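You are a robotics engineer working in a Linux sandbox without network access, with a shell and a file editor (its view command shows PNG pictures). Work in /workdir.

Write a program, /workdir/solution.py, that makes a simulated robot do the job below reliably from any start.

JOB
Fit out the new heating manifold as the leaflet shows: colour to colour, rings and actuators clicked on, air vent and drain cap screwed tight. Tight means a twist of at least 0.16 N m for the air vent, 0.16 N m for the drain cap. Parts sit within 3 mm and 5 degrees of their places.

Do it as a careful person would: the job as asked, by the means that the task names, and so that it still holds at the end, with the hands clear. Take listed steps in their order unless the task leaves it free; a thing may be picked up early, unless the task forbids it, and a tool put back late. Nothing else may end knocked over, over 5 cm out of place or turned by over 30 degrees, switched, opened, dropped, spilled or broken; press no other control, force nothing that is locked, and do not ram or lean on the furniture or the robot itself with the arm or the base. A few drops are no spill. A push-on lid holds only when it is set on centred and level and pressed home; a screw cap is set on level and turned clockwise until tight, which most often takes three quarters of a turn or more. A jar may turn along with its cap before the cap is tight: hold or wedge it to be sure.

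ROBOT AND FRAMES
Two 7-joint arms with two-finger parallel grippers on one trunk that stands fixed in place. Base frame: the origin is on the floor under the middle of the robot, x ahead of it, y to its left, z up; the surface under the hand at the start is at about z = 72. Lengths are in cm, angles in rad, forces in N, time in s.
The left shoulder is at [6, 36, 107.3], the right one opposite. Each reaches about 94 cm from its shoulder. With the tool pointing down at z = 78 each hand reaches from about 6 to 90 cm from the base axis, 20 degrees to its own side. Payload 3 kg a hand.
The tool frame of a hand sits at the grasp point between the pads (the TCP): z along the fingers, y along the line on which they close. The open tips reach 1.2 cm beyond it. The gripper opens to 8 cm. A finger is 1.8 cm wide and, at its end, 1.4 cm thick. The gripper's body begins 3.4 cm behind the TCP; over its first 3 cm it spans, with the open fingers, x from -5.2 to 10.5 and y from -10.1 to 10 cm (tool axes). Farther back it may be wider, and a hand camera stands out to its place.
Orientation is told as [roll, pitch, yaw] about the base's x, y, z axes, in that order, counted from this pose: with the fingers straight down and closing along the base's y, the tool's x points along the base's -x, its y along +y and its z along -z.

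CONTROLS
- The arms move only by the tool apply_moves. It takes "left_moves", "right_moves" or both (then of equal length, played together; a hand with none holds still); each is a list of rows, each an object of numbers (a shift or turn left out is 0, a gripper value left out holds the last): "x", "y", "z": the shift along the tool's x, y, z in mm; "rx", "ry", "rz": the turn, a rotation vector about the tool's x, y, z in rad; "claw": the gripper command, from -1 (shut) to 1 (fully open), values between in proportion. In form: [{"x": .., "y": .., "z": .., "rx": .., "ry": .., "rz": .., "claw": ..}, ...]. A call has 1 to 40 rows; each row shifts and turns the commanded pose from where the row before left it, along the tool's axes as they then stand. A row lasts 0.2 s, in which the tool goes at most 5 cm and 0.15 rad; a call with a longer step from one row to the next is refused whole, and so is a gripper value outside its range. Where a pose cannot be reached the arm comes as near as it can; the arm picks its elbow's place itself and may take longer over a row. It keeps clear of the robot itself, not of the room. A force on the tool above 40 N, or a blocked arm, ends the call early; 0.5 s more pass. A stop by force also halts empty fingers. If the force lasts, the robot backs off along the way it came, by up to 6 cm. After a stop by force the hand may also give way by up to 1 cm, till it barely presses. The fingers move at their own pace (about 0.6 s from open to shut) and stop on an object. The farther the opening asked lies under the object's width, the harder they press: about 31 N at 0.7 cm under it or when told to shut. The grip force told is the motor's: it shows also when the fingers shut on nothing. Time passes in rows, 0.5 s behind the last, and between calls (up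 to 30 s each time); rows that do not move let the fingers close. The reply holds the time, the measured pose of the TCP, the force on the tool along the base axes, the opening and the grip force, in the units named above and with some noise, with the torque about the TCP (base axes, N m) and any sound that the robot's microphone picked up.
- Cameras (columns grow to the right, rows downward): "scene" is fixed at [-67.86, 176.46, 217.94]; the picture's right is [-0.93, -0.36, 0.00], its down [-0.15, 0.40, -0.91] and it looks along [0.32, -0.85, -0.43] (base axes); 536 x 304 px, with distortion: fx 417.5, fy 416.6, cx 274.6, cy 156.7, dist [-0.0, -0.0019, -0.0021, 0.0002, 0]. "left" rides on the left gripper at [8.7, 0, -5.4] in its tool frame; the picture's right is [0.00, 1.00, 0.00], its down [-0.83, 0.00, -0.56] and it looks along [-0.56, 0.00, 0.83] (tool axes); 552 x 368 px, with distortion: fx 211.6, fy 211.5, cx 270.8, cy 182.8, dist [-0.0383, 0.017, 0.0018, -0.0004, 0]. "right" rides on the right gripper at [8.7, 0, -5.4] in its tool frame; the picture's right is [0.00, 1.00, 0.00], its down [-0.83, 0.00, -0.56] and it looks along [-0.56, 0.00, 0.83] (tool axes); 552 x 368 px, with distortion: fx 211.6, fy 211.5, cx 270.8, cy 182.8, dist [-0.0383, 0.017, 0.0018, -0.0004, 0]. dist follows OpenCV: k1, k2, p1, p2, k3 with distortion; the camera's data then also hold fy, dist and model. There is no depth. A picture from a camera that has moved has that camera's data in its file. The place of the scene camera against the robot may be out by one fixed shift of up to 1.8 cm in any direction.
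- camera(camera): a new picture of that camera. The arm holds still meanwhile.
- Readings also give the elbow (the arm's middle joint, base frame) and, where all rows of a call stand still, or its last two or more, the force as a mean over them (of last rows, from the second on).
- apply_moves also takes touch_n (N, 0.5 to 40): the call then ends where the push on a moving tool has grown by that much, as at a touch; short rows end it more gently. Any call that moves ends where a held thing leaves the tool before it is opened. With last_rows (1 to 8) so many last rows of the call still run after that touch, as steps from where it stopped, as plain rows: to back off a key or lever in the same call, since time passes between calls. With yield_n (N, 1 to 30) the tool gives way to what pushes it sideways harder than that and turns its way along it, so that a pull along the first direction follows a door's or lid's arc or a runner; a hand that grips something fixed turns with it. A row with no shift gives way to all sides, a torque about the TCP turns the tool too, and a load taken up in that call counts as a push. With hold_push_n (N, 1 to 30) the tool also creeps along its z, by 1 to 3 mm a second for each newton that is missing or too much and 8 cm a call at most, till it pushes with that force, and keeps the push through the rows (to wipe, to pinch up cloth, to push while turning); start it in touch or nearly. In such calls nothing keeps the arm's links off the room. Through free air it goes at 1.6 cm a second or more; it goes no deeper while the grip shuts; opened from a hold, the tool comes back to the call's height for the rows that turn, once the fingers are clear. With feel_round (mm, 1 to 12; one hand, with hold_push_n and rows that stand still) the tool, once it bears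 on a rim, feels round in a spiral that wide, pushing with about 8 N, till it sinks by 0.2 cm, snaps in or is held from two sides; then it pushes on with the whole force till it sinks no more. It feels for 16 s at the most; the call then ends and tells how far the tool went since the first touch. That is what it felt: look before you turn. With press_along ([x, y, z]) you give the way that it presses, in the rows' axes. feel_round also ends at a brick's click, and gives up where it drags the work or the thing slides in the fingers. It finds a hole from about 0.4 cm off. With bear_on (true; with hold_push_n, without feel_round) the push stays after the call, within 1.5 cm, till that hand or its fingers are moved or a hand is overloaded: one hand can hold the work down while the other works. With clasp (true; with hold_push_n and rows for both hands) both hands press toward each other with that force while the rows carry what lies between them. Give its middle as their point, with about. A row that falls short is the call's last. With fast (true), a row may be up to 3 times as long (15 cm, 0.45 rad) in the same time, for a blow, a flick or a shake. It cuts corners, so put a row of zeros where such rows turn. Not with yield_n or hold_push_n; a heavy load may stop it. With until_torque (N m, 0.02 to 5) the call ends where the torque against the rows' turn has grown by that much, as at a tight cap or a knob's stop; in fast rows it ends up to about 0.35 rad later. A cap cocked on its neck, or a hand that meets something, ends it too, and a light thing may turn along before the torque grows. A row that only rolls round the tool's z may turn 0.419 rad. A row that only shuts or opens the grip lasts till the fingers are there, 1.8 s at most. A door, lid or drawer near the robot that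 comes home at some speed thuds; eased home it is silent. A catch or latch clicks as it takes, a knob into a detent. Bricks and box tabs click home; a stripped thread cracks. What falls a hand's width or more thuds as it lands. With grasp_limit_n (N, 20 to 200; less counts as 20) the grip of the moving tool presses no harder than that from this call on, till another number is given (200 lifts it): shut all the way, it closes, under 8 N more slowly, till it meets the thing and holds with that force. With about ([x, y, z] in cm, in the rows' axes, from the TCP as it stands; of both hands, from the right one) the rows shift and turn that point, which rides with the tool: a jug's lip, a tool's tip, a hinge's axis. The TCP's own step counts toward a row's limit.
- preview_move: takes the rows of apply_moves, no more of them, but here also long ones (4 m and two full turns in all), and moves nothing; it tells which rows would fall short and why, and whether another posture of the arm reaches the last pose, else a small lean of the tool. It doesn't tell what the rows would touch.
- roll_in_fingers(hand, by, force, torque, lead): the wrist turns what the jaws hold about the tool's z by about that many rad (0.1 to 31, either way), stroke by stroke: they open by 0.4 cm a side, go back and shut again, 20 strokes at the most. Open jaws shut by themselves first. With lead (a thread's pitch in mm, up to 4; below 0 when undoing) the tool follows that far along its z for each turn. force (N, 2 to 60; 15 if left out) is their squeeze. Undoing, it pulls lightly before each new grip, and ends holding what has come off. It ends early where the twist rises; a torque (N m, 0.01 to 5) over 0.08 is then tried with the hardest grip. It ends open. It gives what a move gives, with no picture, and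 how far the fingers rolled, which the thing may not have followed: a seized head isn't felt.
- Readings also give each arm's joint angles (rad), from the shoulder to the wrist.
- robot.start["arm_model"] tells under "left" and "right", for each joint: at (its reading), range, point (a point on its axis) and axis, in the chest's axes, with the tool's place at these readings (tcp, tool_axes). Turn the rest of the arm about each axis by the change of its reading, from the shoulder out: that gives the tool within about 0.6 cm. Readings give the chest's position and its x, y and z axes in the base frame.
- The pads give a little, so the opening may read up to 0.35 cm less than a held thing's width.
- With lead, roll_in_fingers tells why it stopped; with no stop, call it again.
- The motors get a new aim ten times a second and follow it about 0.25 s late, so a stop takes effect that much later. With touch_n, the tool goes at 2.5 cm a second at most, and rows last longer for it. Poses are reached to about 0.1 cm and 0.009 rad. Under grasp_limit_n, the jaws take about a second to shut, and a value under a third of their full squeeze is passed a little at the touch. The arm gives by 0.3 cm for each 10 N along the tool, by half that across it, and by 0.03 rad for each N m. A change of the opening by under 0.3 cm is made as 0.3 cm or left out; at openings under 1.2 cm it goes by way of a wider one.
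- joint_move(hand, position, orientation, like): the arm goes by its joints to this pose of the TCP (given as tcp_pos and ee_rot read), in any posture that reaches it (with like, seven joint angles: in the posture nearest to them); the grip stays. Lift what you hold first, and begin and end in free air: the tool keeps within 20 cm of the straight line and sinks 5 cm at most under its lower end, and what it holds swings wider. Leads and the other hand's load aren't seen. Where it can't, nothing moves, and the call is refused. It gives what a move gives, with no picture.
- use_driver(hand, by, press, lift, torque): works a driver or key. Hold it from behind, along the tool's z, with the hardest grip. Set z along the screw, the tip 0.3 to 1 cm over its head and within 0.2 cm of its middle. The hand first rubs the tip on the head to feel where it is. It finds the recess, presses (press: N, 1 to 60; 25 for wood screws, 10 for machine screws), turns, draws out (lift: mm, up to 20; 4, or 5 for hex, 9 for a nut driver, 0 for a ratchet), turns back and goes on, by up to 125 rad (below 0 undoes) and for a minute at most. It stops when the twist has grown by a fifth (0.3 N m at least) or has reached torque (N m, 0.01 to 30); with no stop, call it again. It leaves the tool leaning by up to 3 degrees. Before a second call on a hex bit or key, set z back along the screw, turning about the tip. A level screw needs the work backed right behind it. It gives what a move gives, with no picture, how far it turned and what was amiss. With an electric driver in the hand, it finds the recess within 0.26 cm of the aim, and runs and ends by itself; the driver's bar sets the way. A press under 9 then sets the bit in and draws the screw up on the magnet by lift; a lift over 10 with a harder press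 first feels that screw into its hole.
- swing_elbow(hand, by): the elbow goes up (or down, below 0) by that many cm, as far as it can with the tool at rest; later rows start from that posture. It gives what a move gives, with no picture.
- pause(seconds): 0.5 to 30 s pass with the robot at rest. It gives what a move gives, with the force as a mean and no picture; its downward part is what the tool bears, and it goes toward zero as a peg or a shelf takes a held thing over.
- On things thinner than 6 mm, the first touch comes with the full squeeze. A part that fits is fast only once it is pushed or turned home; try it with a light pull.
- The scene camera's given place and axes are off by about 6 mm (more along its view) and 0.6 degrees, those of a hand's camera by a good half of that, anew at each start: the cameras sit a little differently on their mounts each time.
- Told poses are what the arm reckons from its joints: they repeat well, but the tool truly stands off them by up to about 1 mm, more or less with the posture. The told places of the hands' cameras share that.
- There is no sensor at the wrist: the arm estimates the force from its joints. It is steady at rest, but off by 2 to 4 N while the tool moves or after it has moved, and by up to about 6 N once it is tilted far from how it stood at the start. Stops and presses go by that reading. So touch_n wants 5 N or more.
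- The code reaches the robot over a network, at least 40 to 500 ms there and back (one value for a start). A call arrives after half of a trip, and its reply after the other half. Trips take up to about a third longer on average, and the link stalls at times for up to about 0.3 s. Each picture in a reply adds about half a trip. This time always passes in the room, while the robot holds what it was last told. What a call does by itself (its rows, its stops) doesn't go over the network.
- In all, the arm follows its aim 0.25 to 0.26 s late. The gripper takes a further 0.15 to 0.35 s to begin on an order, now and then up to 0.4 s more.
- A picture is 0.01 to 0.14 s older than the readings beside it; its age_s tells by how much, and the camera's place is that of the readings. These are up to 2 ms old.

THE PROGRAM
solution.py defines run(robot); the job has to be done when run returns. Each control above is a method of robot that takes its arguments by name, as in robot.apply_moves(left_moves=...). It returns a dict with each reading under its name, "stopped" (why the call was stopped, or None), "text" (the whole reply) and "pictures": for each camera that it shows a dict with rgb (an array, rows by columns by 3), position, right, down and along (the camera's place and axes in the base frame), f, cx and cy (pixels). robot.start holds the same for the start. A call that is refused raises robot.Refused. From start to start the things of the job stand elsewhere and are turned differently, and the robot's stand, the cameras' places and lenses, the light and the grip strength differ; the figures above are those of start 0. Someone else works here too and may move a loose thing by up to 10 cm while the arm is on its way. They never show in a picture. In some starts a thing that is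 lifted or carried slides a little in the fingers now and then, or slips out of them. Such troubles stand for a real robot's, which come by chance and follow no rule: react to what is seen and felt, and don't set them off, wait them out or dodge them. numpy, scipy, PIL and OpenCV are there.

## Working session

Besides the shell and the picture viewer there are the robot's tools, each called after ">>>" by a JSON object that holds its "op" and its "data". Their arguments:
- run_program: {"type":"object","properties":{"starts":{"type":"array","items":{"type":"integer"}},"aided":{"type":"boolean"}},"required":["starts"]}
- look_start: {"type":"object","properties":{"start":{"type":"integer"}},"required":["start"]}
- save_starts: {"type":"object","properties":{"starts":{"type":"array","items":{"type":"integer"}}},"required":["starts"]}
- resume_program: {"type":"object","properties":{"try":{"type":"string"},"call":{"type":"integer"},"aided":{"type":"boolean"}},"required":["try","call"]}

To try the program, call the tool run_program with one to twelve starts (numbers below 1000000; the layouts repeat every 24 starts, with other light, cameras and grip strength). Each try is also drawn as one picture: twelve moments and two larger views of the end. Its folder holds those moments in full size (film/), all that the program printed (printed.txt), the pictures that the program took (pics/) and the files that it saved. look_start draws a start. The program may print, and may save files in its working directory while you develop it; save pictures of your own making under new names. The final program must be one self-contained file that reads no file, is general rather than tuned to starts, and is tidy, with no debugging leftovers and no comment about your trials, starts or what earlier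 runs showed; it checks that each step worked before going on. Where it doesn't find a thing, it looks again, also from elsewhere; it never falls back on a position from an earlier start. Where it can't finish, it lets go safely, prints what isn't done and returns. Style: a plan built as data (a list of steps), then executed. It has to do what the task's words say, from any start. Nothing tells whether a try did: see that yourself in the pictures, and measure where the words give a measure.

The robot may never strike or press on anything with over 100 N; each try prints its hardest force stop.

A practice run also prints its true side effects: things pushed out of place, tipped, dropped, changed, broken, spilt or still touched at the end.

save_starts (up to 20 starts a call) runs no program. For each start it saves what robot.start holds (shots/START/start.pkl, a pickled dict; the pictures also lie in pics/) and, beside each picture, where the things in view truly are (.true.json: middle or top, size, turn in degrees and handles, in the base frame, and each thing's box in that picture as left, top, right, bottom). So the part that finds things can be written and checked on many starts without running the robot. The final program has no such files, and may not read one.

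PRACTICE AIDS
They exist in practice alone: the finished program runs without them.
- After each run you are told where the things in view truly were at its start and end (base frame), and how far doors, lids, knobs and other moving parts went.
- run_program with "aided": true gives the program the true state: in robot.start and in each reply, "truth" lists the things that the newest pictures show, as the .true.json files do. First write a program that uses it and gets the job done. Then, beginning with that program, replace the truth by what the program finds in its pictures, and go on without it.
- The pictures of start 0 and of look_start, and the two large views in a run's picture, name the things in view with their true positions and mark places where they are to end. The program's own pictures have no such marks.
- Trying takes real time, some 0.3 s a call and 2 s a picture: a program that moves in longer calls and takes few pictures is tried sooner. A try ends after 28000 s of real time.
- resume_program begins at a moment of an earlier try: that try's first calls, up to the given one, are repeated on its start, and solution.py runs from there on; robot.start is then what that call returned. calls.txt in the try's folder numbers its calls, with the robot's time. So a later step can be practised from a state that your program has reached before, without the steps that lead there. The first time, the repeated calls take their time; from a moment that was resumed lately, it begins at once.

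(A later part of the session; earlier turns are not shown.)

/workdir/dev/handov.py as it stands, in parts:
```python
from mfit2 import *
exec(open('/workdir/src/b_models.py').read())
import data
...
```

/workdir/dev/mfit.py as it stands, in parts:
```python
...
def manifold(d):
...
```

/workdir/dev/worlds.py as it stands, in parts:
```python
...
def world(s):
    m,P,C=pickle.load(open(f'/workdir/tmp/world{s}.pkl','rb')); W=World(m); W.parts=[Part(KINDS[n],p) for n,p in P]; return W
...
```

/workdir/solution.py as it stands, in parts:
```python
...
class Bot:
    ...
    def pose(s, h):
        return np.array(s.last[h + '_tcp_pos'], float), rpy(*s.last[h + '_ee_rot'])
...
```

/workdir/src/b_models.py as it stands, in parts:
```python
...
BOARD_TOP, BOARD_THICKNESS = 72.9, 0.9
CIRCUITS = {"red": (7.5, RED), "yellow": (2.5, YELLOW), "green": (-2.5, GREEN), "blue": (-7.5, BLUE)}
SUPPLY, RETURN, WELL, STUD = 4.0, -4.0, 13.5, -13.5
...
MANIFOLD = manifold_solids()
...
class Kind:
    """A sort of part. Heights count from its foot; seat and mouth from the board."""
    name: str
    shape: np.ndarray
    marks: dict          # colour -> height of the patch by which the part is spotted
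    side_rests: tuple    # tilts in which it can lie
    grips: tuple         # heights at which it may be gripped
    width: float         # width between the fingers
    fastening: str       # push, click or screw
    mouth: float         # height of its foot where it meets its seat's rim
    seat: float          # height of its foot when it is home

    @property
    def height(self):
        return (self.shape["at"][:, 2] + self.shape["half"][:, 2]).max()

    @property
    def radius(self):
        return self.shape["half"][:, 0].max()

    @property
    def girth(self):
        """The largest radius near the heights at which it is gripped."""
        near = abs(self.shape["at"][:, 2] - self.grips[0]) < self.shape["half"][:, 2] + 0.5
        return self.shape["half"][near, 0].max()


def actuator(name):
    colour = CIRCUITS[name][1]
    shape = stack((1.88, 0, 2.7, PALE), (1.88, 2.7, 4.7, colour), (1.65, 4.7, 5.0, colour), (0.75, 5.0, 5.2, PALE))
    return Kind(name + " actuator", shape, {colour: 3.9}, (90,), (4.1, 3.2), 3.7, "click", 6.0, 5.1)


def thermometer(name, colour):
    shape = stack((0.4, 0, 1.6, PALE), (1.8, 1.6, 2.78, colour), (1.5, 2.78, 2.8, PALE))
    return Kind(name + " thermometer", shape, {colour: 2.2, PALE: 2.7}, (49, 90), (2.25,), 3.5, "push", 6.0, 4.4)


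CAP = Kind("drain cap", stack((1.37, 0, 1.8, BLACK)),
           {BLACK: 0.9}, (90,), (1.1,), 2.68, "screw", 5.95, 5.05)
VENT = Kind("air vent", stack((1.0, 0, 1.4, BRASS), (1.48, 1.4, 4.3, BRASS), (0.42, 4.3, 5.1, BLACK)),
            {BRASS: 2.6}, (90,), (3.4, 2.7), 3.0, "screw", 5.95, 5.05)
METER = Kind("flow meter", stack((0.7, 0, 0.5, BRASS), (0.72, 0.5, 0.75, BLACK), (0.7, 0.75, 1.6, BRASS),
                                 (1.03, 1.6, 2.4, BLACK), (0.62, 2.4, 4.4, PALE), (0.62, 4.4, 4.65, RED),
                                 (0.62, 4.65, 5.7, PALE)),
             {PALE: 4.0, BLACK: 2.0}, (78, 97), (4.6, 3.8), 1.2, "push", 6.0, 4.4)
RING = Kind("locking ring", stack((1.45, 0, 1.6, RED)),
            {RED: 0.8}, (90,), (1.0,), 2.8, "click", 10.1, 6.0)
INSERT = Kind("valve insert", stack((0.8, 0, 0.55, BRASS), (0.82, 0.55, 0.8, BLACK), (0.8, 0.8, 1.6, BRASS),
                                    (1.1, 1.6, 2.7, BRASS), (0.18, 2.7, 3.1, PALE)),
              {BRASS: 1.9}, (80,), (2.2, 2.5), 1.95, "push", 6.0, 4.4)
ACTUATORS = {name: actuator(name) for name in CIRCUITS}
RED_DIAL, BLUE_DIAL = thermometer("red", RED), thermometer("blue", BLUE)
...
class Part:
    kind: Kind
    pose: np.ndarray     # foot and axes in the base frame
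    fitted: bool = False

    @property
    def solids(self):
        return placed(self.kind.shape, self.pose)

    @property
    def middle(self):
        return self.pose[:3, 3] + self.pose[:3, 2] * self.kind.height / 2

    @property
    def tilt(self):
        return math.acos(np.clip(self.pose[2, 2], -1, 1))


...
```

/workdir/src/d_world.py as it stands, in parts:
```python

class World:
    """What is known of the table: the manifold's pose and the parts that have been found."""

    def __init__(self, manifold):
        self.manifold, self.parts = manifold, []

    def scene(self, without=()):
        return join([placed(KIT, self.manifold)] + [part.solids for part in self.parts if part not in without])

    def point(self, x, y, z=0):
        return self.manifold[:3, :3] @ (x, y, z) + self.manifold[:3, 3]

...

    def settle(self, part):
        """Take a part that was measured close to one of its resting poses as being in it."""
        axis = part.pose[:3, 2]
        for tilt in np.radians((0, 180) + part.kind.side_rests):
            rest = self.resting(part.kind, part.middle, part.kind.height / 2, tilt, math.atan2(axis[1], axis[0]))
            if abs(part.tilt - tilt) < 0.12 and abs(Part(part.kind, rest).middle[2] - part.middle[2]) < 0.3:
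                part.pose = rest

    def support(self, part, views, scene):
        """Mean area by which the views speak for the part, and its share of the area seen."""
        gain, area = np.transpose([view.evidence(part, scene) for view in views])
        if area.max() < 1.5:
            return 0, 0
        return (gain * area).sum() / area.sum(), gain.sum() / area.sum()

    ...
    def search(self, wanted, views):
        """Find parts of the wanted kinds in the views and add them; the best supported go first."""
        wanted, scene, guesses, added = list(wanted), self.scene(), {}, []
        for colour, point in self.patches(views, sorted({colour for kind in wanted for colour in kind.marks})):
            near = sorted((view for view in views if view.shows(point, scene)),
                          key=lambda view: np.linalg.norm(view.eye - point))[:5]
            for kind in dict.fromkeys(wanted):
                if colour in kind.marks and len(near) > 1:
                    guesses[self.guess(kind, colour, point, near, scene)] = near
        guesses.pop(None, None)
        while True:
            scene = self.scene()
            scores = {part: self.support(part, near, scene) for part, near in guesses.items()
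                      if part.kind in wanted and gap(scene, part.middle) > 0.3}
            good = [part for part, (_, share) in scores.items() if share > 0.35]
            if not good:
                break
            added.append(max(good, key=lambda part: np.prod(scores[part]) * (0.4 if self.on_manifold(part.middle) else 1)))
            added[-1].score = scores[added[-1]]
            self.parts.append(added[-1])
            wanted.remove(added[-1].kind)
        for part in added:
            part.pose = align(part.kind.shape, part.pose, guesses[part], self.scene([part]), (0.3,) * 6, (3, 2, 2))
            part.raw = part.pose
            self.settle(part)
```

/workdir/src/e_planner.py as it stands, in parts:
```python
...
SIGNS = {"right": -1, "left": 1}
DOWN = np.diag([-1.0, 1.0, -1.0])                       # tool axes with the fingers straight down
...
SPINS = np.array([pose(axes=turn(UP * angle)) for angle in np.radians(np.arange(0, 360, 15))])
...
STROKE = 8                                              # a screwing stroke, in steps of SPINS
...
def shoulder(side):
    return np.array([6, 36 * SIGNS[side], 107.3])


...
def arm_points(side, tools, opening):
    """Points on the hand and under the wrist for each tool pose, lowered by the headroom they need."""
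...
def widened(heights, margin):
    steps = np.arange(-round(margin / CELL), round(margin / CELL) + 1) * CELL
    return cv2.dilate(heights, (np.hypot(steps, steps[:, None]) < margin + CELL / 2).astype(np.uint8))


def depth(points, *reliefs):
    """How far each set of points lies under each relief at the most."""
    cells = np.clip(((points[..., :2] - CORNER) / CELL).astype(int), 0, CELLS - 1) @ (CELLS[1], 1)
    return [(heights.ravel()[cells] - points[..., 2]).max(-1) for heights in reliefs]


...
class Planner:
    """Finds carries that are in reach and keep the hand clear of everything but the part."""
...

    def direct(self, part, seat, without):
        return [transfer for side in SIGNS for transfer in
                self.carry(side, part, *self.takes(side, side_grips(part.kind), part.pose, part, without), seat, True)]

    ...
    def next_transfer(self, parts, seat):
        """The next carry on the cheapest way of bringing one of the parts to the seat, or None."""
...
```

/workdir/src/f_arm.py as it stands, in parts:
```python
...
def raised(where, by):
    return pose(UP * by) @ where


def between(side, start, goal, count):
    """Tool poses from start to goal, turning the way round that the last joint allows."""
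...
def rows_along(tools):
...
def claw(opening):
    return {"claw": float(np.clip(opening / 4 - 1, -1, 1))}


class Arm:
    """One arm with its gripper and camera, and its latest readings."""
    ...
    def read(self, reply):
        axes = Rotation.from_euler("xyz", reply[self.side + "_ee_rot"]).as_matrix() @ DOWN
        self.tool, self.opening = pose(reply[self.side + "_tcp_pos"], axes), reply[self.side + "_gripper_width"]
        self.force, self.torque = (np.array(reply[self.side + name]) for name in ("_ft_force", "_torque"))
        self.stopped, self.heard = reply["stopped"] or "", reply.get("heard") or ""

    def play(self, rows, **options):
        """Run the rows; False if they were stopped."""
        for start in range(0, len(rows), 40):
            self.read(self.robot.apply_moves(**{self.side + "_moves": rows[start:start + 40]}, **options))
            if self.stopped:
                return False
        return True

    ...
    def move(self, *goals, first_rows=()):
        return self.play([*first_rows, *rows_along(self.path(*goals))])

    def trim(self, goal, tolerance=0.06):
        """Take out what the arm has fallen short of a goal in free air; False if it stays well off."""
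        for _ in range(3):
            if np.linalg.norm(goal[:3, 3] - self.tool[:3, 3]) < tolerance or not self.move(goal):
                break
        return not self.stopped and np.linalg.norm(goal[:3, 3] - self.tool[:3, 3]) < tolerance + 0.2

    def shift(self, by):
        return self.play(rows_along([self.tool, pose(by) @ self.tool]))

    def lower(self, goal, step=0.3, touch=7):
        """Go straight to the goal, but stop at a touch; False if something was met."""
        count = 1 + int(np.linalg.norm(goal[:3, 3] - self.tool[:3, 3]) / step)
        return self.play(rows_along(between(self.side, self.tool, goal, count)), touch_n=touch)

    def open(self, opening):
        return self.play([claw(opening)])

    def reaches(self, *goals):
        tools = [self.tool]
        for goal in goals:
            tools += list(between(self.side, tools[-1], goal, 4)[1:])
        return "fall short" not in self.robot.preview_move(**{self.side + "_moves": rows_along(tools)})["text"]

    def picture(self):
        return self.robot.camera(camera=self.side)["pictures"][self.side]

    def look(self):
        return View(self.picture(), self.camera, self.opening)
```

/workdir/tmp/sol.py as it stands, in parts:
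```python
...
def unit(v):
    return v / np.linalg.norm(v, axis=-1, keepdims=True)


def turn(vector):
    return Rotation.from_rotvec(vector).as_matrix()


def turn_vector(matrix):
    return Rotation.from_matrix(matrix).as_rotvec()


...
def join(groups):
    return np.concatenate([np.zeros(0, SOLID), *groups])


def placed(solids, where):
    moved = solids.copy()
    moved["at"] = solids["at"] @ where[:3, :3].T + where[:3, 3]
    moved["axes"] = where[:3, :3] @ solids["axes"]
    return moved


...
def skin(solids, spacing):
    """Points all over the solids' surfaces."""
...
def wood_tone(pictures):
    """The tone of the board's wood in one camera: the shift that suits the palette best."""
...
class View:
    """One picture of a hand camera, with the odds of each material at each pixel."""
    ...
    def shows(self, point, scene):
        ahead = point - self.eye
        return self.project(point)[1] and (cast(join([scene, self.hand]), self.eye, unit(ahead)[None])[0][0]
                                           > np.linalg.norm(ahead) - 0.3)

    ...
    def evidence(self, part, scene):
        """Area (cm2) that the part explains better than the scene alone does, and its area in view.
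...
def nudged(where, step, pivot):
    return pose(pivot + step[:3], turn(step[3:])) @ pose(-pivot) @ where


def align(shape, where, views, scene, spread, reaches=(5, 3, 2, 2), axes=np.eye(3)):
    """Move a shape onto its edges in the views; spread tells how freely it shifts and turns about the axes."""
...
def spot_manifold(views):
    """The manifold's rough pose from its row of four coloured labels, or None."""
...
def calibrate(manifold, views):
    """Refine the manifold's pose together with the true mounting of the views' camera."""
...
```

```bash
cd /workdir; python3 - <<'E'
p='src/d_world.py'; s=open(p).read()
s=s.replace('''            added[-1].score = scores[added[-1]]
''','''            added[-1].score = scores[added[-1]]  # DEV
''').replace('''            part.raw = part.pose
''','''            part.raw = part.pose  # DEV
''')
s=s.replace('''            near = sorted((view for view in views if view.shows(point, scene)),
                          key=lambda view: np.linalg.norm(view.eye - point))[:5]
''','''            near = nearest(views, point, scene)
''')
s=s.replace('''class World:''','''def nearest(views, point, scene):
    """The closest views that show the point."""
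    return sorted((view for view in views if view.shows(point, scene)),
                  key=lambda view: np.linalg.norm(view.eye - point))[:5]


class World:''')
s=s.replace('''    def settle(self, part):
        """Take a part that was measured close to one of its resting poses as being in it."""
        axis = part.pose[:3, 2]
''','''    def settle(self, part):
        """Take a part that was measured close to one of its resting poses as being in it."""
        axis, part.at_rest = part.pose[:3, 2], False
''').replace('''                part.pose = rest
''','''                part.pose, part.at_rest = rest, True
''')
s+='''
    def review(self, views):
        """Measure the loose parts anew and forget those that the views no longer bear out."""
        for part in [part for part in self.parts if not part.fitted]:
            scene = self.scene([part])
            near = nearest(views, part.middle, scene)
            if near:
                part.pose = align(part.kind.shape, part.pose, near, scene, (0.3,) * 6, (5, 3, 2))
                self.settle(part)
            if not near or self.support(part, near, scene)[1] < 0.4:
                self.parts.remove(part)

    def track(self, part, view, spread):
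        """Measure a part from close by, and tell how well the view bears it out."""
        scene = self.scene([part])
        part.pose = align(part.kind.shape, part.pose, [view], scene, spread, (8, 5, 3, 2, 2))
        return self.support(part, [view], scene)[1]

    def has_changed(self, view):
        """Whether a loose part that the view should show plainly has gone."""
        for part in self.parts:
            if not part.fitted and np.linalg.norm(part.middle - view.eye) < 28:
                gain, area = view.evidence(part, self.scene([part]))
                if area > 3 and gain < -0.1 * area:
                    print("   gone", part.kind.name, part.middle.round(1), gain.round(1), area.round(1))  # DEV
                    return True
        return False

    def move_manifold(self, where):
        for part in self.parts:
            if part.fitted:
                part.pose = where @ np.linalg.inv(self.manifold) @ part.pose
        self.manifold = where

    def track_manifold(self, views):
        rest = self.scene()[len(MANIFOLD):]
        self.move_manifold(align(MANIFOLD, self.manifold, views, rest, (0.3, 0.3, 0.005, 1e-4, 1e-4, 0.01), (6, 3, 2)))
'''
open(p,'w').write(s)
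p='src/b_models.py'; s=open(p).read()
s=s.replace('''    fitted: bool = False
''','''    fitted: bool = False
    at_rest: bool = False    # in one of its kind's resting poses on level ground
''')
s=s.replace("mouth: float         # height of its foot where it meets its seat's rim","mouth: float         # height of its foot under which it is surely past its seat's rims")
s=s.replace('"click", 6.0, 5.1','"click", 5.8, 5.1').replace('"push", 6.0, 4.4','"push", 5.72, 4.4').replace('"screw", 5.95, 5.05','"screw", 5.72, 5.05').replace('"click", 10.1, 6.0','"click", 7.6, 6.0')
open(p,'w').write(s)
p='src/e_planner.py'; s=open(p).read()
s=s.replace('''    def direct(self''','''    def headroom(self, side, tools, opening, held):
        """How far each tool pose has to be raised to pass well over everything, parts out of sight included."""
        points = arm_points(side, tools, opening)
        if held:
            load = skin(placed(held.solids, np.linalg.inv(tools[0])), 0.8)
            points = np.concatenate([points, load @ tools[:, :3, :3].swapaxes(1, 2) + tools[:, None, :3, 3]], 1)
        heights = np.maximum(widened(self.heights((held,))[-1], 0.75), BOARD_TOP + METER.height)
        return depth(points, heights)[0] + 0.8

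    def direct(self''')
open(p,'w').write(s)
E
cat > src/g_fitter.py <<'E'


# ---------------------------------------------------------------- doing the job

@dataclass(frozen=True)
class Step:
    """Fit a part of this kind to the seat at (x, y) in the manifold's frame."""
    kind: Kind
    x: float
    y: float


PLAN = ([Step(CAP, RETURN, STUD), Step(VENT, SUPPLY, STUD)]
        + [Step(kind, bar, y) for kind, bar in ((METER, SUPPLY), (RING, SUPPLY), (INSERT, RETURN))
           for y, _ in CIRCUITS.values()]
        + [Step(ACTUATORS[name], RETURN, y) for name, (y, _) in CIRCUITS.items()]
        + [Step(RED_DIAL, SUPPLY, WELL), Step(BLUE_DIAL, RETURN, WELL)])

# Places (x, y, z, yaw, pitch) from which the left hand looks over the table; the right hand's are mirrored.
LOOKOUTS = [(66, 6, 92, 0, 0), (72, 14, 90, -0.9, -0.25), (72, 8, 90, 0.9, 0.2), (64, 30, 92, 0, 0),
            (80, 28, 92, 0, 0.15), (72, 40, 92, -1.3, 0.1), (74, 42, 92, 0.7, 0)]
MORE_LOOKOUTS = [(60, 42, 92, -0.5, 0), (58, 20, 90, -1.5, 0.3), (60, 0, 90, 0.3, 0.3), (76, 0, 92, -1.2, 0.2),
                 (80, 12, 92, -0.3, 0.3), (76, 22, 90, -2.4, 0.2), (84, 40, 92, -0.5, 0.1)]
PARKING = (45, 45, 105, 0, 0)
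OVERHEAD = 92
PUSH_LIMIT, THREAD_PITCH, TIGHT_TWIST = 29, 0.15, 0.3


class Trouble(Exception):
    """Something went wrong that a fresh look and another attempt may mend."""


def lookout(side, x, y, z, yaw, pitch):
    return pose((x, SIGNS[side] * y, z), turn(UP * SIGNS[side] * yaw) @ turn((0, pitch, 0)) @ DOWN)


def onto(source, target):
    """The smallest motion that lays one part pose's foot and axis on another's."""
    cross = np.cross(source[:3, 2], target[:3, 2])
    angle = math.atan2(np.linalg.norm(cross), source[:3, 2] @ target[:3, 2])
    return pose(target[:3, 3], turn(cross / np.sinc(angle / np.pi))) @ pose(-source[:3, 3])


def log(*items):  # DEV
    print("  ", *[np.round(item, 2) + 0.0 if isinstance(item, (float, np.ndarray)) else item for item in items])  # DEV


class Fitter:
    """Carries out the steps with one arm at a time."""

    def __init__(self, robot):
        self.arms = {side: Arm(robot, side) for side in SIGNS}
        self.arm, self.world, self.refused = self.arms["left"], None, []
        self.held = self.hold = None         # the part in the fingers, and its pose in the tool frame

    # -- getting about

    def go_overhead(self, goal):
        arm = self.arm
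        if not arm.move(raised(arm.tool, max(OVERHEAD - arm.tool[2, 3], 0)), goal, first_rows=[{}]):
            raise Trouble("the arm was stopped on its way: " + arm.stopped)

    def use(self, side):
        if side != self.arm.side:
            self.go_overhead(lookout(self.arm.side, *PARKING))
            self.arm = self.arms[side]
        return self.arm

    def travel(self, goal, opening):
        """Rise, cross and come down to a safe height over the goal."""
        arm = self.arm
        if self.held:
            self.held.pose = arm.tool @ self.hold
        path = between(arm.side, arm.tool, goal, 16)
        rise = Planner(self.world).headroom(arm.side, path, max(opening, arm.opening), self.held)
        level = (path[:, 2, 3] + rise).max()
        start, over, end = (raised(arm.tool, max(level - arm.tool[2, 3], 0)), raised(goal, level - goal[2, 3]),
                            raised(goal, rise[-1]))
        rows = rows_along(arm.path(start, start, over, over, end))
        if not self.held:
            rows[len(arm.path(start))].update(claw(opening))
        if not (arm.play(rows) and arm.trim(end, 0.15)):
            raise Trouble("the arm did not get where it was sent: " + arm.stopped)

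    # -- looking

    def missing(self):
        kinds = [step.kind for step in PLAN]
        for part in self.world.parts if self.world else ():
            kinds.remove(part.kind)
        return kinds

    def scan(self, side, lookouts):
        arm, pictures = self.use(side), []
        for place in lookouts:
            self.go_overhead(lookout(side, *place))
            if arm.opening < 7.5:
                arm.open(8)
            pictures.append(arm.picture())
        if arm.camera.wood is None:
            arm.camera.wood = wood_tone(pictures[:3])
        return [View(picture, arm.camera, arm.opening) for picture in pictures]

    def survey(self):
        """Look over the table with both hands, from more places if something is not found."""
        views = {side: [] for side in sorted(SIGNS, key=lambda side: (side == self.arm.side) != bool(self.world))}
        for lookouts in (LOOKOUTS, MORE_LOOKOUTS):
            for side in views:
                views[side] += self.scan(side, lookouts)
            everything = views["right"] + views["left"]
            rough = spot_manifold(everything)
            if rough is None:
                continue
            if not self.world or np.linalg.norm(rough[:3, 3] - self.world.manifold[:3, 3]) > 1.5:
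                self.world = self.world or World(rough)
                self.world.move_manifold(calibrate(calibrate(rough, views["left"]), views["right"]))
            self.world.review(everything)
            self.world.search(self.missing(), everything)
            log("survey", self.world.manifold[:3, 3], "missing", [kind.name for kind in self.missing()])  # DEV
            if not self.missing():
                return

    def watch_hold(self, view):
        """Measure how the part now sits in the fingers."""
        part = self.held
        part.pose = expected = self.arm.tool @ self.hold
        share = self.world.track(part, view, (0.12, 0.12, 0.4, 0.05, 0.05, 0.05))
        self.hold = np.linalg.inv(self.arm.tool) @ part.pose
        log("hold", share, "shift", part.middle - Part(part.kind, expected).middle, "tilt", part.pose[:2, 2] - expected[:2, 2])  # DEV

    # -- taking and setting down

    def take(self, transfer):
        """Pick up the part; False if the carry has to be planned anew."""
        arm, part, grips = self.use(transfer.side), transfer.part, transfer.grips
        for goals in ([transfer.pick], [transfer.pick, transfer.place]):
            if not arm.reaches(*goals):
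                log("refused", len(goals))  # DEV
                self.refused.append((arm.side, goals[-1]))
                return False
        self.travel(transfer.pick, grips.opening)
        view, before = arm.look(), part.pose
        spread = (0.3, 0.3, 0.01, 0.003, 0.003, 0.15) if part.at_rest else (0.3, 0.3, 0.15, 0.15, 0.15, 0.15)
        share = self.world.track(part, view, spread)
        log("pick", share, "shift", part.middle - Part(part.kind, before).middle, "tilt", part.pose[:, 2][:3] - before[:3, 2])  # DEV
        if share < 0.35 or self.world.has_changed(view):
            raise Trouble(f"things have moved near the {part.kind.name}")
        pick = onto(before, part.pose) @ transfer.pick
        if np.linalg.norm(pick[:3, 3] - transfer.pick[:3, 3]) > 0.4:
            return False
        over = raised(pick, arm.tool[2, 3] - pick[2, 3])
        if not (arm.trim(over) and arm.lower(pick, 0.5, 9) and arm.trim(pick)):
            raise Trouble(f"the hand met something on its way to the {part.kind.name}: {arm.stopped}")
        arm.open(0)
        log("grip", arm.opening, "of", grips.width, "off", arm.tool[:3, 3] - pick[:3, 3], "F", arm.force)  # DEV
        if not -0.5 < arm.opening - grips.width < 0.5:
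            arm.open(grips.opening)
            raise Trouble(f"the fingers did not close on the {part.kind.name}")
        self.held, self.hold = part, np.linalg.inv(grips.tools[0]) @ np.linalg.inv(pick) @ arm.tool
        self.hold = np.linalg.inv(grips.tools[0])
        part.fitted = False
        return True

    def let_go(self, opening):
        self.held.pose = self.arm.tool @ self.hold
        self.held = None
        self.arm.open(opening)

    def set_down(self, transfer):
        arm, part = self.arm, self.held
        self.travel(transfer.place, arm.opening)
        self.watch_hold(arm.look())
        place = onto(part.pose, transfer.target) @ arm.tool
        arm.trim(raised(place, arm.tool[2, 3] - place[2, 3]), 0.15)
        arm.lower(raised(place, 0.8), 0.5, 9) and arm.lower(raised(place, -0.05), 0.15, 5)
        log("down", arm.tool[:3, 3] - place[:3, 3], arm.stopped[-30:], "F", arm.force)  # DEV
        self.let_go(transfer.grips.opening)
        self.world.settle(part)

    # -- fitting

    def seat(self, step):
        return pose(self.world.point(step.x, step.y, step.kind.seat))

    def aim(self, step, transfer):
        """Hold the part just over its seat, as the camera sees both; returns the tool pose that has it home."""
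        arm, part = self.arm, self.held
        home = onto(transfer.place @ self.hold, self.seat(step)) @ transfer.place
        self.travel(home, arm.opening)
        rim = depth(home[None, None, :3, 3] @ np.eye(3) * 0 + self.seat(step)[:3, 3], Planner(self.world).heights((part,))[-1])[0][0]
        for _ in range(3):
            arm.move(raised(home, rim + 1.2))
            view = arm.look()
            self.watch_hold(view)
            before = self.world.manifold[:3, 3]  # DEV
            self.world.track_manifold([view])
            log("manifold", self.world.manifold[:3, 3] - before)  # DEV
            guess, home = home, onto(part.pose, self.seat(step)) @ arm.tool
            if abs(home - guess).max() < 0.3:
                break
        arm.trim(raised(home, rim + 0.4), 0.04)
        return home

    def enter(self, kind, home):
        """Lower the part till it bears, feeling round where it lands on a rim; False if it finds no way in."""
        arm = self.arm
        for feel in (True, True, False):
            arm.lower(raised(arm.tool, home[2, 3] - arm.tool[2, 3] - 0.1), 0.2, 6)
            log("touch", kind.seat + arm.tool[2, 3] - home[2, 3], arm.tool[:2, 3] - home[:2, 3], "F", arm.force, arm.heard)  # DEV
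            if arm.tool[2, 3] - home[2, 3] < kind.mouth - kind.seat:
                return True
            if feel:
                arm.play([{}] * 8, hold_push_n=8, feel_round=4, press_along=(-arm.tool[2, :3]).tolist())
                log("felt", kind.seat + arm.tool[2, 3] - home[2, 3], arm.tool[:2, 3] - home[:2, 3], arm.stopped)  # DEV
        return False

    def press(self, kind, home):
        """Push straight down in small steps, giving way sideways, then take the load off again."""
        arm = self.arm
        start, calm, sent, heard = arm.tool[:3, 3], arm.force, np.zeros(3), arm.heard
        inward = unit((shoulder(arm.side) - start) * (1, 1, 0))
        for _ in range(16):
            load = arm.force - calm
            there = arm.tool[2, 3] < home[2, 3] + 0.1 and load[2] > 18 and kind.fastening == "push"
            if "snap" in heard or there or load[2] > PUSH_LIMIT or arm.stopped and sent.any():
                break
            step = 0.25 * (0.15 * inward - UP) + 0.008 * load * (1, 1, 0)
            arm.shift(step)
            sent, heard = sent + step, heard + arm.heard
        log("press", kind.seat + arm.tool[2, 3] - home[2, 3], "load", arm.force - calm, "sent", sent, heard, arm.stopped)  # DEV
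        if not arm.stopped:
            arm.shift(0.9 * (arm.tool[:3, 3] - start - sent))
        return "snap" in heard or kind.fastening == "push"

    def screw(self, step, opening):
        """Turn the part clockwise, stroke by stroke, till it resists twice running."""
        arm, start, twists = self.arm, self.arm.tool, []
        pivot, angle = (start @ self.hold)[:3, 3], STROKE * 2 * np.pi / len(SPINS)
        sink = THREAD_PITCH * angle / (2 * np.pi)
        for stroke in range(18):
            drop = min(0.1 + stroke * sink, pivot[2] - self.seat(step)[2, 3] + 0.1)
            arc = [raised(nudged(start, np.r_[0, 0, 0, -UP * angle * share], pivot), -drop - sink * share)
                   for share in np.linspace(0, 1, 17)]
            if stroke:
                arm.open(opening)
                back = [tool for tool in arc if (turn_vector(tool[:3, :3] @ arm.tool[:3, :3].T) @ UP) > 0.02]
                arm.play(rows_along([arm.tool] + back[::-1]))
                arm.trim(arc[0], 0.04)
                arm.open(0)
            arm.play(rows_along([arm.tool] + arc[1:]), until_torque=0.6)
            twists.append(arm.torque[2] + 0.6 * bool(arm.stopped))
            log("stroke", stroke, arm.tool[2, 3] - start[2, 3], "T", arm.torque[2], "F", arm.force, arm.opening, arm.stopped[-40:], arm.heard)  # DEV
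            if stroke > 4 and min(twists[-2:]) > np.median(twists[:5]) + TIGHT_TWIST:
                return True
        return False

    def is_seated(self, part, step):
        """Draw the hand back and see whether the part sits on its seat."""
        arm = self.arm
        part.pose, part.fitted = self.seat(step), True
        self.travel(arm.tool, arm.opening)
        view = arm.look()
        self.world.track_manifold([view])
        share = self.world.track(part, view, (0.03, 0.03, 0.5, 0.01, 0.01, 0.01))
        proud = part.pose[2, 3] - self.seat(step)[2, 3]
        log("seated", share, "proud", proud)  # DEV
        part.pose = self.seat(step)
        return True

    def fit(self, step, transfer):
        part, opening = self.held, transfer.grips.opening
        for _ in range(3):
            home = self.aim(step, transfer)
            if self.enter(step.kind, home):
                break
        else:
            raise Trouble("no way in")
        fast = self.screw(step, opening) if step.kind.fastening == "screw" else self.press(step.kind, home)
        self.let_go(opening)
        return self.is_seated(part, step)

    def advance(self, step):
        """Make one carry toward the step; True once the step is done."""
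        parts = [part for part in self.world.parts if part.kind is step.kind and not part.fitted]
        transfer = Planner(self.world, self.refused).next_transfer(parts, self.seat(step))
        if not transfer:
            raise Trouble(f"no {step.kind.name} can be taken")
        log(">>", transfer.part.kind.name, transfer.side, transfer.part.middle, "seat" if transfer.to_seat else transfer.target[:3, 3], transfer.cost, "lean", np.degrees(np.arccos(-transfer.pick[2, 2] * 0.99999)), np.degrees(np.arccos(-transfer.place[2, 2] * 0.99999)))  # DEV
        if not self.take(transfer):
            return False
        if transfer.to_seat:
            return self.fit(step, transfer)
        self.set_down(transfer)
        return False

    def carry_out(self, step):
        for _ in range(12):
            try:
                if self.advance(step):
                    return True
            except Trouble as trouble:
                print(f"{step.kind.name}: {trouble}")
                if self.held:
                    self.let_go(6)
                self.survey()
        return False


def run(robot):
    fitter = Fitter(robot)
    fitter.survey()
    for index, step in enumerate(PLAN):
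        if not fitter.carry_out(step):
            print("Not done:", ", ".join(step.kind.name for step in PLAN[index:]))
            break
    fitter.go_overhead(lookout(fitter.arm.side, *PARKING))
E
cat > dev/build.sh <<'E'
# dev build keeps the DEV lines; "final" strips them
cd /workdir
if [ "$1" = final ]; then cat src/[a-z]_*.py | grep -v '# DEV$' | python3 -c "import sys,re; print(re.sub(r'\n{4,}','\n\n\n',sys.stdin.read()),end='')" > solution.py; else cat src/[a-z]_*.py > solution.py; fi
python3 -c "import ast;ast.parse(open('/workdir/solution.py').read())" && wc -l solution.py
E
bash dev/build.sh
```

```text
1332 solution.py
```

>>> {"op": "run_program", "data": {"starts": [2]}}

```text
start 2: the program ran to its end; ended at 1346 s after 838 calls; force stops 0; side effects: none; picture: runs/014_start2/film.png
truly, at the start (base frame, cm): valve insert middle [81.1, 26.4, 74.4], turned -136.0 degrees; flow meter middle [87.1, -27.3, 75.7], turned 176.0 degrees; valve insert middle [74.3, 28.9, 74.4], turned -178.0 degrees; flow meter middle [71.4, -18.0, 75.7], turned -90.0 degrees; valve insert middle [87.5, 36.9, 74.4], turned -172.0 degrees; flow meter middle [78.2, -18.0, 75.7], turned -90.0 degrees; valve insert middle [91.9, 35.5, 73.5], turned 86.0 degrees; flow meter middle [83.0, -23.7, 75.7], turned 171.0 degrees; blue thermometer middle [63.6, 13.0, 74.3], turned 141.0 degrees; red thermometer middle [81.0, 43.8, 74.3], turned 147.0 degrees; red actuator middle [78.2, -31.6, 75.5], turned -90.0 degrees; locking ring middle [67.0, 36.0, 73.7], turned -179.0 degrees; yellow actuator middle [62.0, -11.6, 74.8], turned 56.0 degrees; locking ring middle [82.4, 35.9, 73.7], turned -95.0 degrees; green actuator middle [85.0, -34.7, 74.8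], turned -178.0 degrees; locking ring middle [65.5, 31.2, 73.7], turned 128.0 degrees
truly, at the end (base frame, cm): flow meter middle [82.7, -3.1, 80.2], turned 175.0 degrees; flow meter middle [82.8, 11.9, 80.2], turned -106.0 degrees; flow meter middle [82.8, 6.9, 80.2], turned -101.0 degrees; flow meter middle [82.8, 1.9, 80.2], turned 161.0 degrees; blue thermometer middle [74.8, 18.0, 78.7], turned 136.0 degrees; red thermometer middle [82.9, 17.9, 78.7], turned 113.0 degrees; red actuator middle [74.8, 11.9, 80.6], turned -76.0 degrees; locking ring middle [82.8, 6.9, 79.7], turned -161.0 degrees; yellow actuator middle [74.8, 6.9, 80.6], turned -113.0 degrees; locking ring middle [82.8, 11.9, 79.7], turned -97.0 degrees; green actuator middle [74.8, 1.9, 80.6], turned -108.0 degrees; locking ring middle [82.8, 1.9, 79.7], turned 155.0 degrees; blue actuator middle [74.7, -3.1, 80.6], turned -110.0 degrees; locking ring middle [82.7, -3.1, 79.7], turned 99.0 degrees; air vent middle [82.7, -9.1, 80.5], turned -90.0 degrees; drain cap middle [74.7, -9.1, 78.8], turned -80.0 degrees
truly, parts that move: soap bar drawer slides from 0 (shut) to 270 (open) mm: 0 at the start, 0 to 0 on the way, 0 at the end
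 0.63 proud -0.02
   >> green actuator right [ 84.96 -34.38  74.8 ] seat 3.82 lean 37.5 52.5
   pick 0.91 shift [0.   0.04 0.  ] tilt [0. 0. 0.]
   grip 3.67 of 3.7 off [-0.04 -0.03 -0.01] F [-1.1  0.7  0.5]
   hold 0.31 shift [ 0.01  0.06 -0.03] tilt [ 0.   -0.01]
   manifold [-0.05 -0.02  0.01]
   touch 5.24 [0.01 0.04] F [-4.7 -1.6  1.8] 
   press 5.06 load [-1.5 -0.1 14.8] sent [-0.14 -0.06 -1.  ] snap 
   seated 0.63 proud -0.04
   >> blue actuator right [ 71.41 -31.61  75.52] seat 0.0 lean 0.26 0.26
   pick 0.87 shift [-0.08  0.    0.  ] tilt [0. 0. 0.]
   grip 3.67 of 3.7 off [-0.02 -0.02  0.05] F [-1.7  0.4  2.7]
blue actuator: the arm did not get where it was sent: stopped in row 13 (right hand): the held thing left the tool; the commanded pose is now the measured one
   survey [78.77  4.56 72.94] missing []
   >> blue actuator right [ 76.42 -21.28  74.82] [66.95  2.02 74.82] 4.84 lean 0.26 0.26
   pick 0.92 shift [-0.15  0.04  0.  ] tilt [0.01 0.02 0.  ]
   grip 3.65 of 3.7 off [ 0.   -0.04  0.  ] F [-0.9 -0.6  0.8]
   hold 0.79 shift [-0.03 -0.01  0.09] tilt [-0.01  0.01]
   down [0.06 0.05 0.14] , as far along as the tool got F [-2.1 -0.3  2. ]
   >> blue actuator left [64.81  0.69 74.82] seat 3.54 lean 52.5 37.5
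   pick 0.98 shift [-0.17  0.12  0.  ] tilt [0. 0. 0.]
   grip 3.68 of 3.7 off [-0.01 -0.06  0.  ] F [-2.1  1.4 -1.4]
   hold 0.49 shift [-0.01  0.02 -0.01] tilt [-0.01  0.02]
   manifold [ 0.02 -0.25  0.  ]
   hold 0.53 shift [-0.01  0.05  0.06] tilt [0.   0.01]
   manifold [0.   0.02 0.  ]
   touch 5.25 [-0.06  0.01] F [-0.5  0.5 -0.2] 
   press 5.1 load [-5.1  2.4 17.5] sent [-0.2   0.11 -1.25] snap 
   seated 0.62 proud -0.04
   >> red thermometer left [81.02 43.68 74.34] seat 0.1 lean 7.5 7.5
   pick 0.82 shift [0.01 0.03 0.  ] tilt [0. 0. 0.]
   grip 3.47 of 3.5 off [-0.11 -0.24  0.1 ] F [-4.1 -3.9  8.6]
   hold 0.52 shift [ 0.07  0.05 -0.05] tilt [-0.06  0.  ]
   manifold [-0.04  0.06  0.  ]
   touch 4.5 [-0.01 -0.09] F [-2.5  1.   2.5] 
   press 4.48 load [-3.4 -0.4 21.3] sent [-0.27  0.03 -1.5 ]  
   seated 0.66 proud 0.11
   >> blue thermometer left [63.62 12.9  74.34] seat 0.0 lean 0.26 0.26
   pick 0.76 shift [-0.01  0.05  0.  ] tilt [0. 0. 0.]
   grip 3.46 of 3.5 off [ 0.1  -0.04  0.01] F [-0.3  0.8 -0.5]
   hold 0.5 shift [-0.02  0.04  0.01] tilt [0.   0.01]
   manifold [0.01 0.   0.  ]
   touch 4.46 [-0.05  0.01] F [ 0.3  0.1 -1.1] 
   press 4.46 load [-3.2  1.4 20.8] sent [-0.23  0.07 -1.25]  
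   seated 0.52 proud 0.08
```

View /workdir/runs/014_start2/film.png

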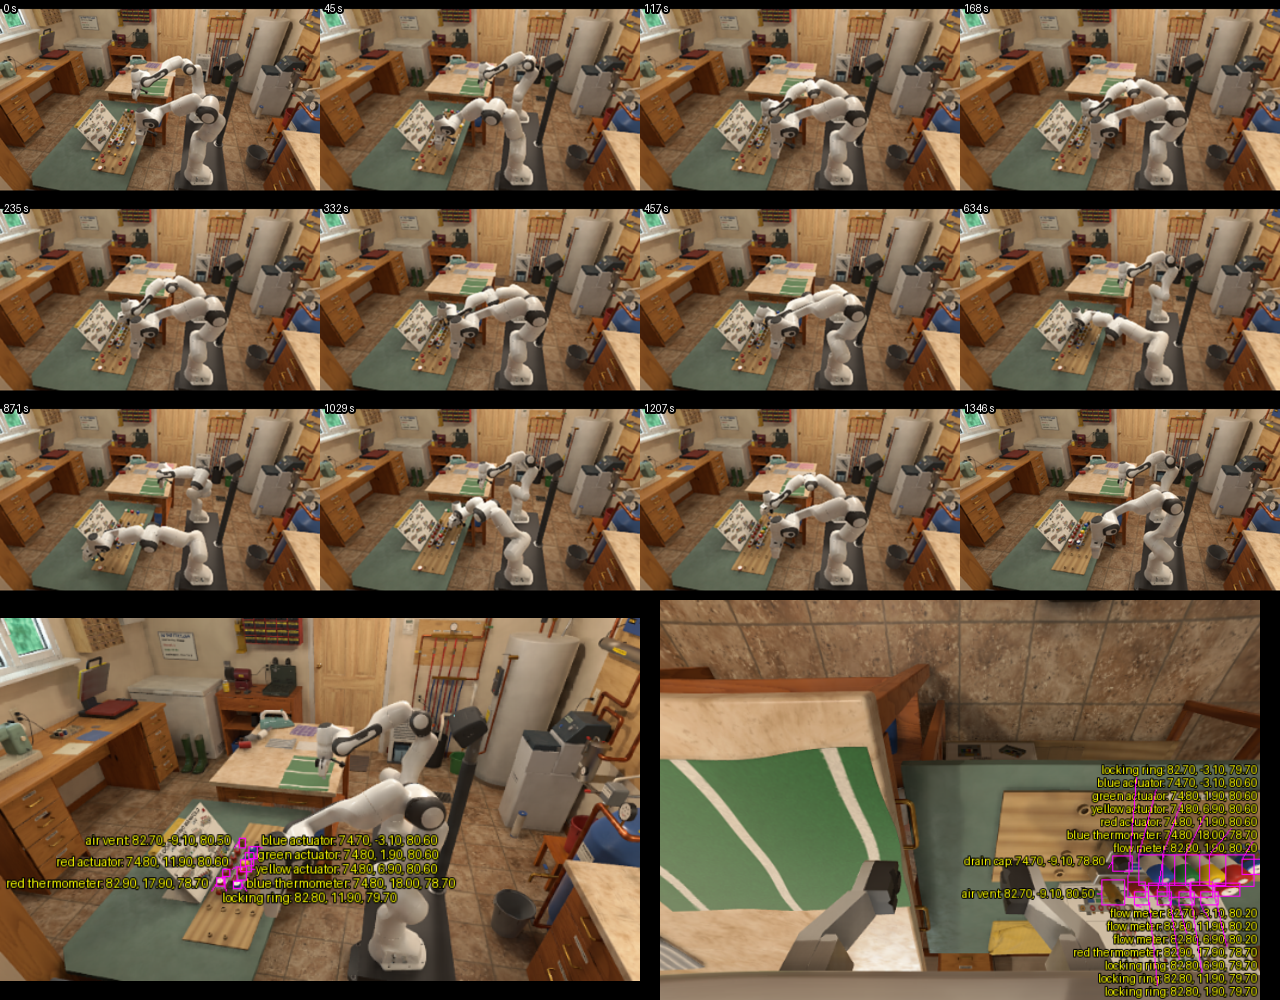

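```bash
cd /workdir; wc -l src/*; head -175 runs/014_start2/printed.txt | cut -c1-130 | grep -v "^   grip\|^   manifold"
```

```text
  138 src/a_solids.py
  129 src/b_models.py
  213 src/c_vision.py
  180 src/d_world.py
  262 src/e_planner.py
   94 src/f_arm.py
  316 src/g_fitter.py
 1332 total
   survey [78.84  4.51 72.91] missing []
   >> drain cap right [ 71.4  -24.81  73.81] seat 1.69 lean 0.26 0.26
   pick 0.77 shift [-0.04  0.02  0.  ] tilt [0. 0. 0.]
   hold 0.92 shift [-0.07  0.01  0.06] tilt [0. 0.]
   touch 5.56 [-0.04 -0.05] F [-0.7  0.1  0.9] 
   stroke 0 -0.07 T -0.11 F [2.9 3.5 0.6] 2.7  
   stroke 1 -0.25 T -0.07 F [8.1 3.7 0.1] 2.65  
   stroke 2 -0.26 T -0.16 F [6.9 2.4 0.4] 2.7  
   stroke 3 -0.32 T -0.05 F [7.  3.8 0.7] 2.7  
   stroke 4 -0.34 T -0.16 F [7.  4.5 0.6] 2.65  
   stroke 5 -0.45 T -0.15 F [2.8 1.7 1. ] 2.69  
   stroke 6 -0.4 T -0.18 F [5.3 2.  1.3] 2.7  
   stroke 7 -0.52 T -0.21 F [3.1 2.1 0.5] 2.65  
   stroke 8 -0.58 T 0.09 F [-4.7 -0.5  1.4] 2.65  
   stroke 9 -0.57 T -0.28 F [-0.6  0.5  1.1] 2.65 e commanded pose is now the measured one 
   stroke 10 -0.66 T -0.24 F [-2.2 -0.3  0.3] 2.7 e commanded pose is now the measured one 
   seated 0.87 proud -0.03
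   >> air vent right [ 78.22 -24.78  75.46] seat 2.26 lean 22.5 22.5
   pick 0.88 shift [0.   0.18 0.  ] tilt [0. 0. 0.]
   hold 0.68 shift [-0.1  -0.15  0.09] tilt [0.   0.04]
   touch 5.84 [-0.01 -0.11] F [-0.9 -2.6 -1.3] 
   felt 5.64 [-0.02 -0.04] stopped in row 8 (right hand): it sank and bears again, or is held from two sides; the commanded pose i
   touch 5.64 [-0.02 -0.04] F [-1.4 -0.3 -0.3] 
   stroke 0 -0.05 T -0.2 F [4.3 2.4 2.5] 2.99  
   stroke 1 -0.13 T -0.06 F [ 2.4 -0.7  3.3] 2.99  
   stroke 2 -0.22 T -0.19 F [2.2 1.9 2.9] 2.99  
   stroke 3 -0.31 T -0.08 F [3.7 0.7 1.3] 2.99  
   stroke 4 -0.31 T -0.14 F [3.9 0.6 2.2] 2.99  
   stroke 5 -0.38 T -0.21 F [4.2 2.4 2.3] 2.99  
   stroke 6 -0.41 T -0.07 F [ 1.2 -2.1  3.3] 2.99  
   stroke 7 -0.46 T -0.12 F [1.7 0.1 2.7] 3.0  
   stroke 8 -0.53 T 0.46 F [ 1.4 -2.4  3.1] 2.99  
   stroke 9 -0.45 T -0.26 F [-2.2  0.4  0.5] 2.96 e commanded pose is now the measured one 
   seated 0.61 proud 0.11
   >> flow meter left [ 71.41 -17.98  75.76] seat 1.19 lean 22.5 22.5
   pick 0.61 shift [-0.2   0.05  0.  ] tilt [0. 0. 0.]
   hold 0.26 shift [ 0.06 -0.08  0.03] tilt [-0.03  0.07]
   touch 4.55 [ 0.04 -0.05] F [-2.  -1.3  2.3] 
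   press 4.47 load [-4.5  2.5 24.5] sent [-0.36  0.08 -1.75]  
   seated 0.39 proud -0.07
   >> flow meter right [ 78.21 -18.    75.76] seat 2.27 lean 30.0 30.0
   pick 0.57 shift [-0.09 -0.03  0.  ] tilt [0. 0. 0.]
   hold 0.32 shift [0.07 0.04 0.01] tilt [-0.08 -0.03]
   touch 4.5 [0.09 0.07] F [-0.3 -1.8  2.4] 
   press 4.48 load [-2.3 -2.1 19.2] sent [-0.29 -0.18 -1.5 ]  
   seated 0.31 proud -0.07
   >> flow meter right [ 83.02 -23.7   75.76] seat 1.21 lean 22.5 22.5
   pick 0.56 shift [-0.11 -0.03  0.  ] tilt [0. 0. 0.]
   hold 0.3 shift [ 0.11  0.09 -0.01] tilt [-0.05 -0.02]
   touch 4.45 [0.06 0.06] F [-2.1  0.4  2.2] 
   press 4.43 load [-3.1 -1.2 19.7] sent [-0.26 -0.12 -1.5 ]  
   seated 0.39 proud -0.05
   >> flow meter right [ 87.1  -27.29  75.76] seat 0.7 lean 15.0 15.0
   pick 0.71 shift [-0.14 -0.05  0.  ] tilt [0. 0. 0.]
   hold 0.25 shift [ 0.08  0.09 -0.21] tilt [-0.05 -0.03]
   touch 4.51 [0.   0.06] F [-1.9 -1.6  3.7] 
   press 4.49 load [-2.4 -1.2 19.6] sent [-0.24 -0.12 -1.5 ]  
   seated 0.38 proud -0.06
   >> locking ring left [82.41 35.81 73.71] seat 0.27 lean 7.5 7.5
   pick 0.77 shift [0.02 0.02 0.  ] tilt [0. 0. 0.]
   hold 0.75 shift [-0.03  0.05  0.02] tilt [0. 0.]
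   touch 6.11 [-0.03  0.08] F [-0.6  0.9  1.1] 
   press 5.98 load [-2.6 -0.3 15.8] sent [-0.17  0.05 -1.25] snap 
   seated 0.81 proud -0.07
   >> locking ring left [67.01 35.94 73.71] seat 0.8 lean 15.0 15.0
   pick 0.81 shift [ 0.01 -0.05  0.  ] tilt [0. 0. 0.]
   hold 0.76 shift [-0.01  0.   -0.05] tilt [0. 0.]
   touch 6.11 [0.05 0.03] F [-2.2  0.2  4. ] 
   press 5.99 load [-3.   0.2 15.3] sent [-0.22  0.07 -1.25] snap 
   seated 0.77 proud -0.03
   >> locking ring left [65.52 31.13 73.71] seat 1.66 lean 15.0 15.0
   pick 0.81 shift [ 0.01 -0.05  0.  ] tilt [0. 0. 0.]
   hold 0.78 shift [ 0.02 -0.01  0.09] tilt [0.01 0.  ]
   touch 6.19 [0.03 0.02] F [-1.2  1.   0. ] 
   press 6.05 load [-0.7 -0.8 18. ] sent [-0.26  0.09 -1.5 ] snap 
   seated 0.77 proud -0.06
   >> locking ring left [85.69 30.81 73.71] [64.75  0.41 72.92] 4.35 lean 15.0 15.0
   pick 0.78 shift [-0.01 -0.01  0.  ] tilt [0. 0. 0.]
   hold 0.75 shift [-0.01  0.01  0.06] tilt [-0.01 -0.01]
   down [ 0.02  0.06 -0.02]  F [-1.4 -0.1 -0.1]
   >> locking ring right [64.77  0.47 73.72] seat 1.27 lean 22.5 22.5
   pick 0.88 shift [-0.01  0.09  0.  ] tilt [0. 0. 0.]
locking ring: the arm did not get where it was sent: stopped in row 6 (right hand): the held thing left the tool; the commanded po
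   survey [78.77  4.34 72.92] missing []
   >> locking ring right [64.62  0.62 73.72] seat 1.27 lean 22.5 22.5
   pick 0.89 shift [0.   0.08 0.  ] tilt [0. 0. 0.]
   hold 0.85 shift [-0.02  0.06  0.09] tilt [0. 0.]
   touch 6.21 [ 0.01 -0.11] F [-2.6 -0.7  1.1] 
   press 6.05 load [-0.9  1.1 15.5] sent [-0.16 -0.07 -1.25] snap 
   seated 0.87 proud -0.03
   >> valve insert left [74.36 28.79 74.47] seat 0.3 lean 0.26 0.26
   pick 0.71 shift [-0.08  0.04  0.  ] tilt [0. 0. 0.]
   hold 0.6 shift [ 0.11 -0.14 -0.14] tilt [ 0.01 -0.01]
   touch 5.15 [ 0.04 -0.07] F [ 0.6 -0.8 -1.7] 
   press 4.17 load [-1.8  2.4 19.6] sent [-0.32  0.08 -2.25]  
   seated 0.13 proud -0.05
   >> valve insert left [81.18 26.32 74.47] seat 0.31 lean 0.26 0.26
   pick 0.72 shift [-0.1   0.03  0.  ] tilt [0. 0. 0.]
   hold 0.35 shift [ 0.03 -0.07 -0.04] tilt [ 0.01 -0.02]
   touch 5.33 [ 0.08 -0.04] F [ 0.4  1.1 -3.6] 
   press 4.39 load [ 0.   0.6 21.5] sent [-0.35  0.14 -2.25]  
   seated 0.13 proud -0.14
   >> valve insert left [87.51 36.78 74.47] seat 1.08 lean 15.0 15.0
   pick 0.6 shift [-0.03  0.04  0.  ] tilt [0. 0. 0.]
   hold 0.6 shift [ 0.05 -0.07 -0.11] tilt [ 0.01 -0.01]
   touch 5.29 [ 0.03 -0.02] F [ 0.6 -1.2 -2. ] 
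   press 4.42 load [-2.1  1.1 20.2] sent [-0.33  0.16 -2.25]  
   seated 0.19 proud -0.09
   >> valve insert left [91.94 35.4  73.57] [ 63.09 -26.58  72.92] 4.23 lean 30.0 30.0
   pick 0.59 shift [-0.02  0.04  0.  ] tilt [0. 0. 0.]
   hold 0 shift [ 0.1  -0.18 -0.45] tilt [ 0.01 -0.01]
   down [ 0.05 -0.03 -0.04]  F [ 0.  -0.9  1.8]
   >> valve insert right [ 63.15 -26.62  74.47] seat 0.3 lean 0.26 0.26
   pick 0.65 shift [-0.18  0.23  0.  ] tilt [0. 0. 0.]
   hold 0.33 shift [-0.01  0.14  0.  ] tilt [0.01 0.02]
   touch 5.23 [0.03 0.02] F [-1.  -0.4 -0.2] 
   press 4.38 load [ 0.7 -0.4 21.6] sent [-0.3  -0.17 -2.25]  
   seated 0.12 proud -0.13
   >> red actuator right [ 78.19 -31.64  75.52] seat 0.86 lean 22.5 22.5
   pick 0.7 shift [-0.1   0.02  0.  ] tilt [0. 0. 0.]
   hold 0.77 shift [-0.03  0.06 -0.03] tilt [-0.01 -0.02]
   touch 5.22 [-0.03  0.  ] F [-1.6 -0.8  1.4] 
   press 5.08 load [-0.8 -1.7 12.8] sent [-0.15 -0.12 -1.25] snap 
   seated 0.78 proud -0.02
   >> yellow actuator left [ 62.36 -11.85  74.8 ] [65.31 -6.94 74.79] 4.75 lean 0.26 0.26
   pick 0.73 shift [-0.07 -0.15  0.  ] tilt [0. 0. 0.]
   hold 0.63 shift [-0.03  0.05  0.  ] tilt [0. 0.]
   down [-0.03  0.    0.04]  F [-2.1  0.6  1.1]
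   >> yellow actuator right [63.18 -5.41 74.79] seat 3.45 lean 45.0 45.0
   pick 0.91 shift [-0.16 -0.07  0.  ] tilt [0.01 0.01 0.  ]
   hold 0.58 shift [-0.01  0.03  0.  ] tilt [-0.02 -0.02]
   touch 5.21 [0.06 0.03] F [-5.4 -2.3  2.7] 
   press 5.09 load [-2.5 -0.6 15.1] sent [-0.12 -0.06 -1.  ] snap 
   seated 0.63 proud -0.02
   >> green actuator right [ 84.96 -34.38  74.8 ] seat 3.82 lean 37.5 52.5
   pick 0.91 shift [0.   0.04 0.  ] tilt [0. 0. 0.]
   hold 0.31 shift [ 0.01  0.06 -0.03] tilt [ 0.   -0.01]
```

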